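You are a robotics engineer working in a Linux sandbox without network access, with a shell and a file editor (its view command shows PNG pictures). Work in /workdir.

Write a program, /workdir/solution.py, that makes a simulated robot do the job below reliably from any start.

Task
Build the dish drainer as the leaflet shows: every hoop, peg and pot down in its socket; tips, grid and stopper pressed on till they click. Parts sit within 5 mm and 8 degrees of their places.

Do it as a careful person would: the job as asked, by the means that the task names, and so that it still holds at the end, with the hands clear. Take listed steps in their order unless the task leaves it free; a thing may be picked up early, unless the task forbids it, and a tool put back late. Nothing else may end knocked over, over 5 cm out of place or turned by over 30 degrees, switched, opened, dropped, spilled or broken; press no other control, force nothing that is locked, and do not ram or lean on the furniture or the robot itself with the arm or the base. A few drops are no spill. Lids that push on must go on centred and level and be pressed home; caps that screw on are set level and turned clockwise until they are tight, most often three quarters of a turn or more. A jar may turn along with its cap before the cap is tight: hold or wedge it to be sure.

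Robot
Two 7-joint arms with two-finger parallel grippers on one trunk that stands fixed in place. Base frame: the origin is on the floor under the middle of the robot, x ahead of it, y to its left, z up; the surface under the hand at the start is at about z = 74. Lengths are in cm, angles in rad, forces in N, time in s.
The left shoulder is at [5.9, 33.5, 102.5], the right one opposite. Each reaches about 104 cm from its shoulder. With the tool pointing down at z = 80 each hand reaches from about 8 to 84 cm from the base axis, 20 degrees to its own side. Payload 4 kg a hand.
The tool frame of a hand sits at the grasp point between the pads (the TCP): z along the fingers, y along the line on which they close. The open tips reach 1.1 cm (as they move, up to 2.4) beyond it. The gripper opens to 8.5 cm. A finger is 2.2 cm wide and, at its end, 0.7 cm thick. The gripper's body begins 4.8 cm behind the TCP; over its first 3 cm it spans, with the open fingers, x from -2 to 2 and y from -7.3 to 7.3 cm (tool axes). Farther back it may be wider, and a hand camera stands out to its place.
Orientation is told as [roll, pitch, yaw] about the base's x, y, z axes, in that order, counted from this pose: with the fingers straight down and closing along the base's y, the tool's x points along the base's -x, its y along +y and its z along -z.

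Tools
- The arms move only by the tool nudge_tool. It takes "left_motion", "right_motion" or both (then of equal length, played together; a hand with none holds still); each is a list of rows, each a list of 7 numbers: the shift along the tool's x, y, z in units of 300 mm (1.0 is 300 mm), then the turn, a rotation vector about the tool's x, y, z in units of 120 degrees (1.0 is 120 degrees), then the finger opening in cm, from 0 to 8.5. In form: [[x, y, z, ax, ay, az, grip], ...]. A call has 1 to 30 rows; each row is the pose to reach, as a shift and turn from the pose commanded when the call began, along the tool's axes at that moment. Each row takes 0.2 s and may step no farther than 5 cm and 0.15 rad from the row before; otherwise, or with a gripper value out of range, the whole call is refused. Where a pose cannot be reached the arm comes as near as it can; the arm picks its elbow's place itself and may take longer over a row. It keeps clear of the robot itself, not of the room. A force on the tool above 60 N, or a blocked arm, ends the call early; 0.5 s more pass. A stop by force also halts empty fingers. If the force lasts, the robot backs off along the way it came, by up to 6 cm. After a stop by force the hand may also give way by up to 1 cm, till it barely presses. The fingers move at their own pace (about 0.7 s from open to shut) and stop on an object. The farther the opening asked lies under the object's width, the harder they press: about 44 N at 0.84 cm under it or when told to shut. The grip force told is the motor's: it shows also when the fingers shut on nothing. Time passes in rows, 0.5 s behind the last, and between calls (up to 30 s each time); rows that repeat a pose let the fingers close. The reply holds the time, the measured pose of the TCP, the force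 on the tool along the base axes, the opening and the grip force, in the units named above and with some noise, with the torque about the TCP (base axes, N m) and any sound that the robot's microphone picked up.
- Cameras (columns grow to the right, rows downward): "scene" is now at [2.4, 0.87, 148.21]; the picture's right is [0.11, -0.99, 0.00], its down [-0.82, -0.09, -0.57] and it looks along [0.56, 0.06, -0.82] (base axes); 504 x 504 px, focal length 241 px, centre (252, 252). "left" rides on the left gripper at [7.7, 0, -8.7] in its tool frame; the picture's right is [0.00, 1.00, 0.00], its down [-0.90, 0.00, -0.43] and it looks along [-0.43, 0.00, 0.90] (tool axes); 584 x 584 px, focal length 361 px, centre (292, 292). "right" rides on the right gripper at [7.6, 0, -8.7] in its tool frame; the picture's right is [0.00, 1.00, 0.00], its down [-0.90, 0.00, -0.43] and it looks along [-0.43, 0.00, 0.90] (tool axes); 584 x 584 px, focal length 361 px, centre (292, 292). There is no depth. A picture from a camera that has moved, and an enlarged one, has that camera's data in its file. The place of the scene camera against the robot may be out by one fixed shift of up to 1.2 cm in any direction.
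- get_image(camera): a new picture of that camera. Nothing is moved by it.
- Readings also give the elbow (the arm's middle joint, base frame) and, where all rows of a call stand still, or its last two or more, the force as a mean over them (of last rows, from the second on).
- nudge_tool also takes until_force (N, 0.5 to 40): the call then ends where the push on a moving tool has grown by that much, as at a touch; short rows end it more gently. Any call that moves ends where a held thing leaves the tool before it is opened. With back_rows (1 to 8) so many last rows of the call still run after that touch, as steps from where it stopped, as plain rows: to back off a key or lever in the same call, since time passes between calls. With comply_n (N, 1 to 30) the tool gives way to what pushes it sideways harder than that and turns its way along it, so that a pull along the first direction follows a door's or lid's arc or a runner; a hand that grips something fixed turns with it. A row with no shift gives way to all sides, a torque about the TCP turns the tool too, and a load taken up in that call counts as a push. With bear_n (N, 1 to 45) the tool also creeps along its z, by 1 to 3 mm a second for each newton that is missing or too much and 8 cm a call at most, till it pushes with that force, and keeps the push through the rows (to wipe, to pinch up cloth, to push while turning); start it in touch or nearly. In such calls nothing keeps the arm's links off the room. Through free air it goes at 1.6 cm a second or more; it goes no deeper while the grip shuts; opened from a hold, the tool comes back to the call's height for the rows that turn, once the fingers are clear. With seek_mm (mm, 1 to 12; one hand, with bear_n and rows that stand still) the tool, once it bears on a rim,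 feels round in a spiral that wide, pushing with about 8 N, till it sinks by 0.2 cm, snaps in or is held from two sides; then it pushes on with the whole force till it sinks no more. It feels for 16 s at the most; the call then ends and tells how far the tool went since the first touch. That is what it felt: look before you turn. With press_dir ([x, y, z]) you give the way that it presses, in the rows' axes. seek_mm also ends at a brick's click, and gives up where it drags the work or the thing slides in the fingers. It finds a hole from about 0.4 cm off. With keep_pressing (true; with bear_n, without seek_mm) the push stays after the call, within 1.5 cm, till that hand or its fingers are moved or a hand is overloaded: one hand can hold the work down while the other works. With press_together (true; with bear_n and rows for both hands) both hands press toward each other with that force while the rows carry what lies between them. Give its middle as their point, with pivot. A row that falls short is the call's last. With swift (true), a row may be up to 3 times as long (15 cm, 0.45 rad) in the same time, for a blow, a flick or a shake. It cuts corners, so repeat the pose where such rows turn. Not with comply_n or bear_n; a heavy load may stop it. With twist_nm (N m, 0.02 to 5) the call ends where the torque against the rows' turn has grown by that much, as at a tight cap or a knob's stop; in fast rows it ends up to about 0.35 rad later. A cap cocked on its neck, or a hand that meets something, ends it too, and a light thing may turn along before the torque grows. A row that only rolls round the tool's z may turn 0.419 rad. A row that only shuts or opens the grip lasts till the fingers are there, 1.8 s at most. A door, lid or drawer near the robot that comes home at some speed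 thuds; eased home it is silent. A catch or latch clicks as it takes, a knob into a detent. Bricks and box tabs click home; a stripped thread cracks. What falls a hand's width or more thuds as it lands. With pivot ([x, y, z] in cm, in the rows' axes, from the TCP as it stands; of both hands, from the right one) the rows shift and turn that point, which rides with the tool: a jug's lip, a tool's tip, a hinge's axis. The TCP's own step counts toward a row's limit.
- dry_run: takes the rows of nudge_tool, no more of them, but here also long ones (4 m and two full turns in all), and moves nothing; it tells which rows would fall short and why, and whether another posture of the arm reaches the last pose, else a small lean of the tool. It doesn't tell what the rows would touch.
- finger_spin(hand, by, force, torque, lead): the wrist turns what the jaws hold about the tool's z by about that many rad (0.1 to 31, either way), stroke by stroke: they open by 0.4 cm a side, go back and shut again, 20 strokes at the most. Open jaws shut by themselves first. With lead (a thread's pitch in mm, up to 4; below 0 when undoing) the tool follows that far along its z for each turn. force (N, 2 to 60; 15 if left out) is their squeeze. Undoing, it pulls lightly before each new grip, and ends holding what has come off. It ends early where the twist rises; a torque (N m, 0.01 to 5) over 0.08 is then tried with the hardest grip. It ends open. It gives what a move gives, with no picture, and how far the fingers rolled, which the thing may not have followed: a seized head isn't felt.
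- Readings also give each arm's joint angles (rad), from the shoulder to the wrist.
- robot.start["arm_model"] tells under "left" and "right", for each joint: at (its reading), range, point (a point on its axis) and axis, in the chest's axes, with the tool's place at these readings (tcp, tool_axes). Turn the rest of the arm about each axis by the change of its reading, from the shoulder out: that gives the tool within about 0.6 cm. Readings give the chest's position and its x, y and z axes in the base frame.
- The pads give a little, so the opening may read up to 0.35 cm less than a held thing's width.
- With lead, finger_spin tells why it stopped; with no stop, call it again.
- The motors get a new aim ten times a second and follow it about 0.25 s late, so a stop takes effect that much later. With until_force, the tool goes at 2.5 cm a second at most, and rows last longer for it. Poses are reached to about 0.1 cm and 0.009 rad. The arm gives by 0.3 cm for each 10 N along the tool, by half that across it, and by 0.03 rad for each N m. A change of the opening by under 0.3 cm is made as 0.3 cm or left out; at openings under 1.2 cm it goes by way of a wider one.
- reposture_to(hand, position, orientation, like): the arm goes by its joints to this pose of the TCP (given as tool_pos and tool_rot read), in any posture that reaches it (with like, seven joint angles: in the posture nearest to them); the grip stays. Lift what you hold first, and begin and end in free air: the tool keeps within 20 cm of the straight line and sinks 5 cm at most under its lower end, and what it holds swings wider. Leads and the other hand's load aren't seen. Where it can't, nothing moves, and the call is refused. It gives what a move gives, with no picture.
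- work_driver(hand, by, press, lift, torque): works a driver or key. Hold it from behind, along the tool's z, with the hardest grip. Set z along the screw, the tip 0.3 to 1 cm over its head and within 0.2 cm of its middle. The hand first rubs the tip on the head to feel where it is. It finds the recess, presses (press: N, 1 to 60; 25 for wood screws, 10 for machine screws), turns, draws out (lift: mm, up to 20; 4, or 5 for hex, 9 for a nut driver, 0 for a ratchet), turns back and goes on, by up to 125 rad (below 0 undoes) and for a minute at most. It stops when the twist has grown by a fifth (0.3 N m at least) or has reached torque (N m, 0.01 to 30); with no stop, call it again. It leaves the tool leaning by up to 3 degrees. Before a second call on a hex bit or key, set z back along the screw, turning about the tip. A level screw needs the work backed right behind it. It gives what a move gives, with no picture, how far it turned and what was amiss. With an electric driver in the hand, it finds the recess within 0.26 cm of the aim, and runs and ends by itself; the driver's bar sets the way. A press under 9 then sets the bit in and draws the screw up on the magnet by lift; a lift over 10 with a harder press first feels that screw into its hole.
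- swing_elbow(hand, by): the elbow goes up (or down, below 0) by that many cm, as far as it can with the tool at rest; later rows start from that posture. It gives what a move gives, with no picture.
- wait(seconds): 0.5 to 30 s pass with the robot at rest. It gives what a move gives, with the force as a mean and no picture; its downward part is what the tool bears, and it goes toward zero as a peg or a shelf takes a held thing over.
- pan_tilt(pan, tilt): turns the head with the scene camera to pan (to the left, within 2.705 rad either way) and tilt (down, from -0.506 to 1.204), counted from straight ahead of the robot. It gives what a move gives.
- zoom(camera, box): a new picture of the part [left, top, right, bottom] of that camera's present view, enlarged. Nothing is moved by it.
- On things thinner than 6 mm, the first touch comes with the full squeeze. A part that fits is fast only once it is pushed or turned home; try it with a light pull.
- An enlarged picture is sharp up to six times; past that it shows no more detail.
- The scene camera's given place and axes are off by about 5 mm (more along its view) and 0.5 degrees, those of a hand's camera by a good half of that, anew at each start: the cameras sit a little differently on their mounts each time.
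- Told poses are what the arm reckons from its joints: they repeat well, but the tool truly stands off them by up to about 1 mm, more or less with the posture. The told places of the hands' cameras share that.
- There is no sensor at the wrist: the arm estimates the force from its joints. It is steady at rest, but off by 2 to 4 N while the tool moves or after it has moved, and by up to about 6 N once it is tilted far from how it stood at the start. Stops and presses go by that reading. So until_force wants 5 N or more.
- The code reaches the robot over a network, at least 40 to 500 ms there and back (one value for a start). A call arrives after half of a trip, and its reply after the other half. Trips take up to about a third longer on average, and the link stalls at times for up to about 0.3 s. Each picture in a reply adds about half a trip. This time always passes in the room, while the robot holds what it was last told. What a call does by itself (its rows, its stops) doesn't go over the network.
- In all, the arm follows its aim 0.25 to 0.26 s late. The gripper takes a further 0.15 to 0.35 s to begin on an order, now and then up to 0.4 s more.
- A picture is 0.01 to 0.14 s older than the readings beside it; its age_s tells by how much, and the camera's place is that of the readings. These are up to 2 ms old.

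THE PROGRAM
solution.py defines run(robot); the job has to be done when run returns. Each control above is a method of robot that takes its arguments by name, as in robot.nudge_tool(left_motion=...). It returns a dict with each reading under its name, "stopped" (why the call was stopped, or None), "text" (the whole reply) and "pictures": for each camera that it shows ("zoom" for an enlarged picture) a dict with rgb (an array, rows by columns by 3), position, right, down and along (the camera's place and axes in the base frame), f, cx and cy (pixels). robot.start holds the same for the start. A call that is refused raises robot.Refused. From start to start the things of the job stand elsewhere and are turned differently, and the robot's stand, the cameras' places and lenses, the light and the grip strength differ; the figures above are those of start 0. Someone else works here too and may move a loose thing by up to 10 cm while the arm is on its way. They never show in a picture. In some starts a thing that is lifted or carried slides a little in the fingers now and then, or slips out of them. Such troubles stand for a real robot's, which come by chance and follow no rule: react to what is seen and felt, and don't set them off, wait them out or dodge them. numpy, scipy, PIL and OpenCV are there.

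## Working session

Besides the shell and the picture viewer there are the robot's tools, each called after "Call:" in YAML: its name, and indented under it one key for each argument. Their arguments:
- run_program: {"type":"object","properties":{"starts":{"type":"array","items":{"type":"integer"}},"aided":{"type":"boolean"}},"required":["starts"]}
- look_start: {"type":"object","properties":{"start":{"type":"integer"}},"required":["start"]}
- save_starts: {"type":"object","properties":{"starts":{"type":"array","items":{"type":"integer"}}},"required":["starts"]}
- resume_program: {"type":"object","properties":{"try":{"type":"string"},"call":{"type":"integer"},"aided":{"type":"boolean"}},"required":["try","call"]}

Start 0 reads:
time_s: 0.0
left_tool_pos: [48.99, 23.59, 105.32]
left_tool_rot: [0.002, 0.0, 0.0]
left_ft_force: [0.0, 0.0, 0.0]
left_wrist_torque: [0.0, 0.0, 0.0]
left_opening: 8.51
left_gripper_force: 0.1
left_joint angles: [-0.126, 0.363, -0.496, 1.436, 0.173, 1.386, 2.768]
left_elbow: [20.51, 35.49, 141.9]
right_tool_pos: [44.63, -10.83, 108.0]
right_tool_rot: [0.002, 0.0, 0.002]
right_ft_force: [0.0, 0.0, 0.0]
right_wrist_torque: [0.0, 0.0, 0.0]
right_opening: 8.51
right_gripper_force: 0.0
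right_joint angles: [0.199, 0.361, -0.475, 1.347, 0.162, 1.47, 2.48]
right_elbow: [20.4, -30.7, 141.91]
chest position: [-0.02, -0.01, 102.48]
chest axes: [[1.0, 0.0, 0.0], [0.0, 1.0, 0.0], [0.0, 0.0, 1.0]]
head pan, tilt: [0.108, 0.967]
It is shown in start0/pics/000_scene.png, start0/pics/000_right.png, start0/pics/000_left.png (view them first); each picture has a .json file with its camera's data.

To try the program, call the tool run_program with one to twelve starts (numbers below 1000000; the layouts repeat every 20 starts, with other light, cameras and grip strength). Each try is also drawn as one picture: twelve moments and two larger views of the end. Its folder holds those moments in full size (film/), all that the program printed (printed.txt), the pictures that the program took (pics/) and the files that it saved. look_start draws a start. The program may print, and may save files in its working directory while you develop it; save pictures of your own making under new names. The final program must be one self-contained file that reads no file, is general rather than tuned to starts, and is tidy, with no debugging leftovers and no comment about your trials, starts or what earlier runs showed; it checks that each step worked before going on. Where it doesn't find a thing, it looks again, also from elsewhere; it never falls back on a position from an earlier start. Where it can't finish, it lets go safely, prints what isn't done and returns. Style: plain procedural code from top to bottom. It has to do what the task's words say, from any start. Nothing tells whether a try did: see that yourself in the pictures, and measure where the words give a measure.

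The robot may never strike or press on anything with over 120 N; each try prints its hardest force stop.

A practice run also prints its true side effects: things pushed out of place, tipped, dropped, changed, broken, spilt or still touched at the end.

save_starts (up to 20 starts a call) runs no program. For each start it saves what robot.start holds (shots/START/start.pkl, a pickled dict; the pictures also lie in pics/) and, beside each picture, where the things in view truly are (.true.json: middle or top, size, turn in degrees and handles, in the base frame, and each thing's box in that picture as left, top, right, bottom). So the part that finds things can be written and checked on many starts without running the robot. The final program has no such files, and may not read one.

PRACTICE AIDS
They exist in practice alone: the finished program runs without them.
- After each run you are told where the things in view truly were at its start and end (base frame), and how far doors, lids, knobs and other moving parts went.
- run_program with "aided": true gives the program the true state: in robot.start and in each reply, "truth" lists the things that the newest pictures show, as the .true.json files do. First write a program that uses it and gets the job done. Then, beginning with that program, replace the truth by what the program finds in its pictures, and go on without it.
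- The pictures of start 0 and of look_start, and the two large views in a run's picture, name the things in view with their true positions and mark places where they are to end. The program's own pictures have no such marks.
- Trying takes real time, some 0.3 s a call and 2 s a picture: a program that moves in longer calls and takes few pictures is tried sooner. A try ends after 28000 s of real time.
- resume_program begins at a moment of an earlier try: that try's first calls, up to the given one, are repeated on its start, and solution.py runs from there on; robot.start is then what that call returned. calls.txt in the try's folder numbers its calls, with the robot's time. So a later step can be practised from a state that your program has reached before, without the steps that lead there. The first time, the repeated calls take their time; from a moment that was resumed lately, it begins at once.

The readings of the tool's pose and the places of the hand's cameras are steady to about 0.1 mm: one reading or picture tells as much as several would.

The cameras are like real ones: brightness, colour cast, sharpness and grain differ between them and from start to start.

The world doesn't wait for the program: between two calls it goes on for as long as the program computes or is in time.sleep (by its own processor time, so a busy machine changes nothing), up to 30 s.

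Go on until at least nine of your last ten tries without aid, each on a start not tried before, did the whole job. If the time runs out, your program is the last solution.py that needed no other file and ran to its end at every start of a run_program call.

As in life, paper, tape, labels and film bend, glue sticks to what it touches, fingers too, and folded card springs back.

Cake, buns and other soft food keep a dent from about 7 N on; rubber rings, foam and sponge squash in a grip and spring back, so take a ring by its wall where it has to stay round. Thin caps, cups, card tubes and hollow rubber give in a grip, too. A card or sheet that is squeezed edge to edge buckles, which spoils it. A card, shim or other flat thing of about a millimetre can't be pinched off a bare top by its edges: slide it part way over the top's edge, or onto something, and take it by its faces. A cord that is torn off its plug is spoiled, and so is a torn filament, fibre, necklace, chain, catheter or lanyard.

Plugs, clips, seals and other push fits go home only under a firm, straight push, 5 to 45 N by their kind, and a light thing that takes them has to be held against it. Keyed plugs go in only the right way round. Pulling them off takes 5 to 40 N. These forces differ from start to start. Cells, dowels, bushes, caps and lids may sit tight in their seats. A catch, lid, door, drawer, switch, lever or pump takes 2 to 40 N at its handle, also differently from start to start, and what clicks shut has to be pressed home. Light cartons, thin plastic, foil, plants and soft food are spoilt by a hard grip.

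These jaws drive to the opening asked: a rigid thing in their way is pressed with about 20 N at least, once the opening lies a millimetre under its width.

```bash
cd /workdir; ls -laR . | head -60; nproc; free -g; python3 -c "import cv2, scipy, numpy; print(cv2.__version__, scipy.__version__, numpy.__version__)"; python3 --version
```

```text
.:
total 16
drwxr-xr-x  4 agent agent 4096 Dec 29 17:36 .
drwxr-xr-x 22 root  root  4096 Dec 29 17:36 ..
drwxr-xr-x  2 agent agent 4096 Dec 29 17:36 pics
drwxr-xr-x  3 agent agent 4096 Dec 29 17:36 start0

./pics:
total 8
drwxr-xr-x 2 agent agent 4096 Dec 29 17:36 .
drwxr-xr-x 4 agent agent 4096 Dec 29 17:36 ..

./start0:
total 12
drwxr-xr-x 3 agent agent 4096 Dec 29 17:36 .
drwxr-xr-x 4 agent agent 4096 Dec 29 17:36 ..
drwxr-xr-x 2 agent agent 4096 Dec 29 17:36 pics

./start0/pics:
total 1248
drwxr-xr-x 2 agent agent   4096 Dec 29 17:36 .
drwxr-xr-x 3 agent agent   4096 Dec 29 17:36 ..
-rw-r--r-- 1 agent agent    193 Jan  1  1970 000_left.json
-rw-r--r-- 1 agent agent 469322 Jan  1  1970 000_left.png
-rw-r--r-- 1 agent agent    191 Jan  1  1970 000_right.json
-rw-r--r-- 1 agent agent 446415 Jan  1  1970 000_right.png
-rw-r--r-- 1 agent agent    193 Jan  1  1970 000_scene.json
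-rw-r--r-- 1 agent agent 337228 Jan  1  1970 000_scene.png
2
               total        used        free      shared  buff/cache   available
Mem:               3           0           3           0           0           3
Swap:              0           0           0
4.12.0 1.16.1 2.3.5
Python 3.13.15
```

View /workdir/start0/pics/000_scene.png

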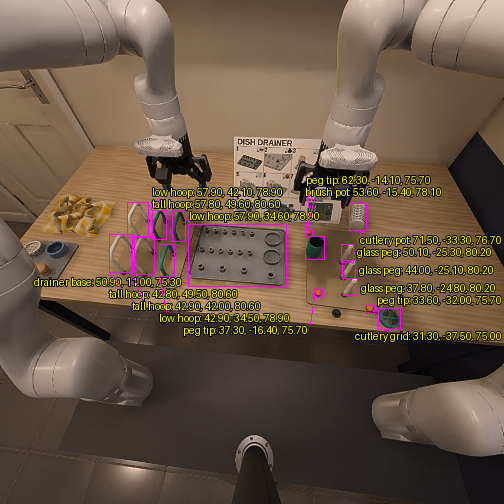

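View /workdir/start0/pics/000_right.png

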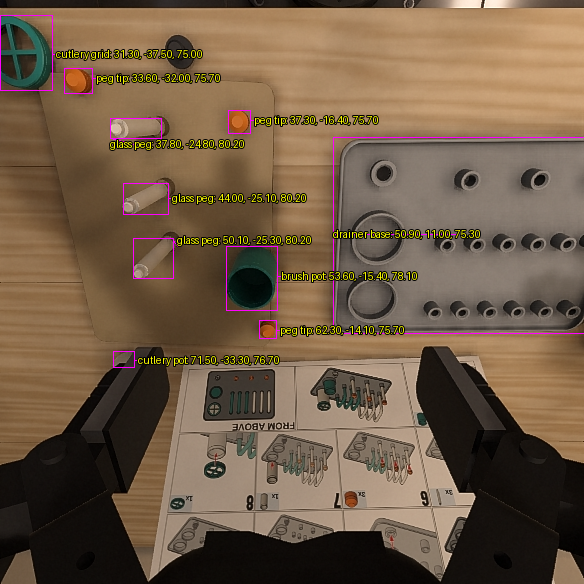

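View /workdir/start0/pics/000_left.png

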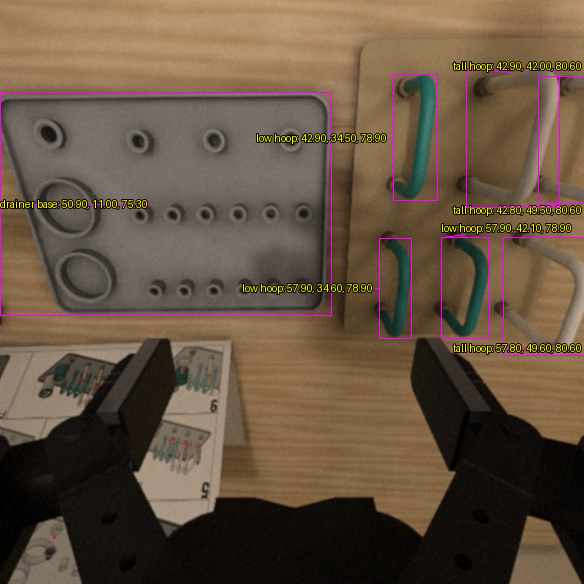

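Call:
save_starts:
  starts: [0,1,2,3,4,5,6,7,8,9,10,11,12,13,14,15,16,17,18,19]

```text
shots/0: start.pkl, pics/000_scene.true.json, pics/000_right.true.json, pics/000_left.true.json
shots/1: start.pkl, pics/000_scene.true.json, pics/000_right.true.json, pics/000_left.true.json
shots/2: start.pkl, pics/000_scene.true.json, pics/000_right.true.json, pics/000_left.true.json
shots/3: start.pkl, pics/000_scene.true.json, pics/000_right.true.json, pics/000_left.true.json
shots/4: start.pkl, pics/000_scene.true.json, pics/000_right.true.json, pics/000_left.true.json
shots/5: start.pkl, pics/000_scene.true.json, pics/000_right.true.json, pics/000_left.true.json
shots/6: start.pkl, pics/000_scene.true.json, pics/000_right.true.json, pics/000_left.true.json
shots/7: start.pkl, pics/000_scene.true.json, pics/000_right.true.json, pics/000_left.true.json
shots/8: start.pkl, pics/000_scene.true.json, pics/000_right.true.json, pics/000_left.true.json
shots/9: start.pkl, pics/000_scene.true.json, pics/000_right.true.json, pics/000_left.true.json
shots/10: start.pkl, pics/000_scene.true.json, pics/000_right.true.json, pics/000_left.true.json
shots/11: start.pkl, pics/000_scene.true.json, pics/000_right.true.json, pics/000_left.true.json
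shots/12: start.pkl, pics/000_scene.true.json, pics/000_right.true.json, pics/000_left.true.json
shots/13: start.pkl, pics/000_scene.true.json, pics/000_right.true.json, pics/000_left.true.json
shots/14: start.pkl, pics/000_scene.true.json, pics/000_right.true.json, pics/000_left.true.json
shots/15: start.pkl, pics/000_scene.true.json, pics/000_right.true.json, pics/000_left.true.json
shots/16: start.pkl, pics/000_scene.true.json, pics/000_right.true.json, pics/000_left.true.json
shots/17: start.pkl, pics/000_scene.true.json, pics/000_right.true.json, pics/000_left.true.json
shots/18: start.pkl, pics/000_scene.true.json, pics/000_right.true.json, pics/000_left.true.json
shots/19: start.pkl, pics/000_scene.true.json, pics/000_right.true.json, pics/000_left.true.json
```

```bash
cd /workdir; cat start0/pics/*.json; ls -R shots | head -30
```

```text
{"position": [41.32, 23.54, 113.99], "right": [-0.001, 1.0, -0.0002], "down": [0.9027, 0.0009, 0.4301], "along": [0.4301, 0.0003, -0.9027], "f": 360.9, "cx": 292.0, "cy": 292.0, "age_s": 0.042}{"position": [37.1, -10.77, 116.72], "right": [-0.0028, 1.0, -0.0], "down": [0.9028, 0.0024, 0.4302], "along": [0.4302, 0.0012, -0.9028], "f": 360.9, "cx": 292.0, "cy": 292.0, "age_s": 0.046}{"position": [2.4, 0.87, 148.21], "right": [0.1072, -0.9942, 0.0], "down": [-0.8187, -0.0883, -0.5674], "along": [0.5641, 0.0608, -0.8235], "f": 240.9, "cx": 252.0, "cy": 252.0, "age_s": 0.026}shots:
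0
1
10
11
12
13
14
15
16
17
18
19
2
3
4
5
6
7
8
9

shots/0:
pics
start.pkl

shots/0/pics:
000_left.json
000_left.png
000_left.true.json
```

```bash
cd /workdir; cat shots/0/pics/000_scene.true.json; echo; python3 -c "
import pickle
d=pickle.load(open('shots/0/start.pkl','rb'))
for k,v in d.items():
    if k=='pictures':
        for c,p in v.items(): print(c,{a:(b if a!='rgb' else b.shape) for a,b in p.items()})
    else: print(k,':',v)
"
```

```text
{"time_s": 0.0, "things": [{"name": "drainer base", "centre": [50.9, 11.0, 75.3], "size": [33.0, 24.0, 2.6], "yaw": -90.0, "tilt": 0, "foot_top_z": [74.0, 76.6], "box": [188, 224, 286, 286]}, {"name": "tall hoop", "centre": [42.8, 49.5, 80.6], "size": [1.2, 10.6, 11.6], "yaw": -90.0, "tilt": 0, "foot_top_z": [74.8, 86.4], "box": [109, 234, 134, 272]}, {"name": "tall hoop", "centre": [57.8, 49.6, 80.6], "size": [1.2, 10.6, 11.6], "yaw": -90.0, "tilt": 0, "foot_top_z": [74.8, 86.4], "box": [127, 202, 148, 237]}, {"name": "tall hoop", "centre": [42.9, 42.0, 80.6], "size": [1.2, 10.6, 11.6], "yaw": -90.0, "tilt": 0, "foot_top_z": [74.8, 86.4], "box": [132, 236, 154, 274]}, {"name": "low hoop", "centre": [57.9, 42.1, 78.9], "size": [1.2, 10.6, 8.3], "yaw": -90.0, "tilt": 0, "foot_top_z": [74.8, 83.1], "box": [152, 210, 166, 239]}, {"name": "low hoop", "centre": [42.9, 34.5, 78.9], "size": [1.2, 10.6, 8.3], "yaw": -90.0, "tilt": 0, "foot_top_z": [74.8, 83.1], "box": [159, 244, 174, 276]}, {"name": "low hoop", "centre": [57.9, 34.6, 78.9], "size": [1.2, 10.6, 8.3], "yaw": -90.0, "tilt": 0, "foot_top_z": [74.8, 83.1], "box": [172, 211, 185, 241]}, {"name": "glass peg", "centre": [37.8, -24.8, 80.2], "size": [1.5, 1.5, 10.8], "yaw": -92.0, "tilt": 0, "foot_top_z": [74.8, 85.6], "box": [343, 278, 357, 295]}, {"name": "glass peg", "centre":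 [44.0, -25.1, 80.2], "size": [1.5, 1.5, 10.8], "yaw": -92.0, "tilt": 0, "foot_top_z": [74.8, 85.6], "box": [342, 260, 355, 278]}, {"name": "glass peg", "centre": [50.1, -25.3, 80.2], "size": [1.5, 1.5, 10.8], "yaw": -92.0, "tilt": 0, "foot_top_z": [74.8, 85.6], "box": [341, 244, 353, 262]}, {"name": "cutlery pot", "centre": [71.5, -33.3, 76.7], "size": [5.3, 5.3, 9.8], "yaw": -102.0, "tilt": 90, "foot_top_z": [73.3, 80.0], "box": [349, 203, 366, 230]}, {"name": "brush pot", "centre": [53.6, -15.4, 78.1], "size": [5.3, 5.3, 6.6], "yaw": 29.0, "tilt": 0, "foot_top_z": [74.8, 81.4], "box": [305, 236, 324, 259]}, {"name": "peg tip", "centre": [62.3, -14.1, 75.7], "size": [2.1, 2.1, 1.8], "yaw": -178.0, "tilt": 0, "foot_top_z": [74.8, 76.6], "box": [306, 229, 312, 236]}, {"name": "peg tip", "centre": [37.3, -16.4, 75.7], "size": [2.1, 2.1, 1.8], "yaw": -103.0, "tilt": 0, "foot_top_z": [74.8, 76.6], "box": [314, 289, 322, 297]}, {"name": "peg tip", "centre": [33.6, -32.0, 75.7], "size": [2.1, 2.1, 1.8], "yaw": -97.0, "tilt": 0, "foot_top_z": [74.8, 76.6], "box": [365, 305, 374, 313]}, {"name": "cutlery grid", "centre": [31.3, -37.5, 75.0], "size": [6.0, 6.0, 1.2], "yaw": 90.0, "tilt": 8, "foot_top_z": [73.8, 76.2], "box": [378, 308, 400, 329]}]}
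stopped : None
text : time_s: 0.0
left_tool_pos: [48.99, 23.59, 105.32]
left_tool_rot: [0.002, 0.0, 0.0]
left_ft_force: [0.0, 0.0, 0.0]
left_wrist_torque: [0.0, 0.0, 0.0]
left_opening: 8.51
left_gripper_force: 0.1
left_joint angles: [-0.126, 0.363, -0.496, 1.436, 0.173, 1.386, 2.768]
left_elbow: [20.51, 35.49, 141.9]
right_tool_pos: [44.63, -10.83, 108.0]
right_tool_rot: [0.002, 0.0, 0.002]
right_ft_force: [0.0, 0.0, 0.0]
right_wrist_torque: [0.0, 0.0, 0.0]
right_opening: 8.51
right_gripper_force: 0.0
right_joint angles: [0.199, 0.361, -0.475, 1.347, 0.162, 1.47, 2.48]
right_elbow: [20.4, -30.7, 141.91]
chest position: [-0.02, -0.01, 102.48]
chest axes: [[1.0, 0.0, 0.0], [0.0, 1.0, 0.0], [0.0, 0.0, 1.0]]
head pan, tilt: [0.108, 0.967]
time_s : 0.0
left_tool_pos : [48.99, 23.59, 105.32]
left_tool_rot : [0.002, 0.0, 0.0]
left_ft_force : [0.0, 0.0, 0.0]
left_wrist_torque : [0.0, 0.0, 0.0]
left_opening : 8.51
left_gripper_force : 0.1
left_joint angles : [-0.126, 0.363, -0.496, 1.436, 0.173, 1.386, 2.768]
left_elbow : [20.51, 35.49, 141.9]
right_tool_pos : [44.63, -10.83, 108.0]
right_tool_rot : [0.002, 0.0, 0.002]
right_ft_force : [0.0, 0.0, 0.0]
right_wrist_torque : [0.0, 0.0, 0.0]
right_opening : 8.51
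right_gripper_force : 0.0
right_joint angles : [0.199, 0.361, -0.475, 1.347, 0.162, 1.47, 2.48]
right_elbow : [20.4, -30.7, 141.91]
chest position : [-0.02, -0.01, 102.48]
chest axes : [[1.0, 0.0, 0.0], [0.0, 1.0, 0.0], [0.0, 0.0, 1.0]]
head pan, tilt : [0.108, 0.967]
scene {'position': array([  2.4 ,   0.87, 148.21]), 'right': array([ 0.1072, -0.9942,  0.    ]), 'down': array([-0.8187, -0.0883, -0.5674]), 'along': array([ 0.5641,  0.0608, -0.8235]), 'f': 240.9, 'cx': 252.0, 'cy': 252.0, 'age_s': 0.026, 'rgb': (504, 504, 3)}
right {'position': array([ 37.1 , -10.77, 116.72]), 'right': array([-0.0028,  1.    , -0.    ]), 'down': array([0.9028, 0.0024, 0.4302]), 'along': array([ 0.4302,  0.0012, -0.9028]), 'f': 360.9, 'cx': 292.0, 'cy': 292.0, 'age_s': 0.046, 'rgb': (584, 584, 3)}
left {'position': array([ 41.32,  23.54, 113.99]), 'right': array([-1.e-03,  1.e+00, -2.e-04]), 'down': array([9.027e-01, 9.000e-04, 4.301e-01]), 'along': array([ 4.301e-01,  3.000e-04, -9.027e-01]), 'f': 360.9, 'cx': 292.0, 'cy': 292.0, 'age_s': 0.042, 'rgb': (584, 584, 3)}
arm_model : {'left': {'at': [-0.12654, 0.36285, -0.49567, 1.43571, 0.17366, 1.38666, 2.76792], 'range': [[-3.05433, 3.05433], [-2.19911, 2.19911], [-3.05433, 3.05433], [0.03491, 2.53073], [-3.05433, 3.05433], [-2.04204, 2.04204], [-3.05433, 3.05433]], 'point': [[6.0, 33.0, -12.84], [5.93, 33.53, 0.0], [13.26, 35.11, 19.67], [20.46, 35.46, 39.44], [39.33, 27.39, 35.72], [49.01, 23.58, 33.78], [49.01, 23.58, 17.03]], 'axis': [[0.0, 0.0, -1.0], [-0.1262, 0.992, 0.0], [0.3522, 0.0448, 0.9349], [0.3301, 0.9287, -0.1688], [0.9152, -0.3586, -0.1836], [0.365, 0.931, 0.001], [-0.0001, 0.0011, -1.0]], 'slides': [False, False, False, False, False, False, False], 'tcp': [49.01, 23.59, 2.83], 'tool_axes': [[-1.0, 0.0, 0.0001], [0.0, 1.0,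 0.0011], [-0.0001, 0.0011, -1.0]]}, 'right': {'at': [0.19932, 0.36093, -0.47508, 1.34774, 0.16162, 1.47044, 2.47959], 'range': [[-3.05433, 3.05433], [-2.19911, 2.19911], [-3.05433, 3.05433], [0.03491, 2.53073], [-3.05433, 3.05433], [-2.04204, 2.04204], [-3.05433, 3.05433]], 'point': [[6.0, -33.0, -12.84], [6.11, -33.53, 0.0], [13.51, -32.68, 19.68], [20.41, -30.71, 39.47], [36.37, -17.42, 37.51], [44.66, -10.91, 36.45], [44.65, -10.87, 19.71]], 'axis': [[0.0, 0.0, 1.0], [-0.198, 0.9802, 0.0], [-0.3461, -0.0699, -0.9356], [-0.5955, 0.7869, 0.1615], [-0.7836, -0.6134, 0.0992], [-0.6163, 0.7875, 0.0013], [0.0, -0.0017, 1.0]], 'slides': [False, False, False, False, False, False, False], 'tcp': [44.65, -10.85, 5.5], 'tool_axes': [[-1.0, -0.002, 0.0], [-0.002, 1.0, 0.0017], [0.0, 0.0017, -1.0]]}}
```

```bash
cd /workdir; mkdir -p v; python3 -c "
from PIL import Image
for g in range(2):
    W=Image.new('RGB',(3*660,4*360))
    for i in range(10):
        s=g*10+i
        im=Image.open(f'shots/{s}/pics/000_scene.png').crop((32,110,472,350)).resize((660,360),Image.LANCZOS)
        W.paste(im,((i%3)*660,(i//3)*360))
    W.save(f'v/scenes{g}.png')
"
```

```text
(no output)
```

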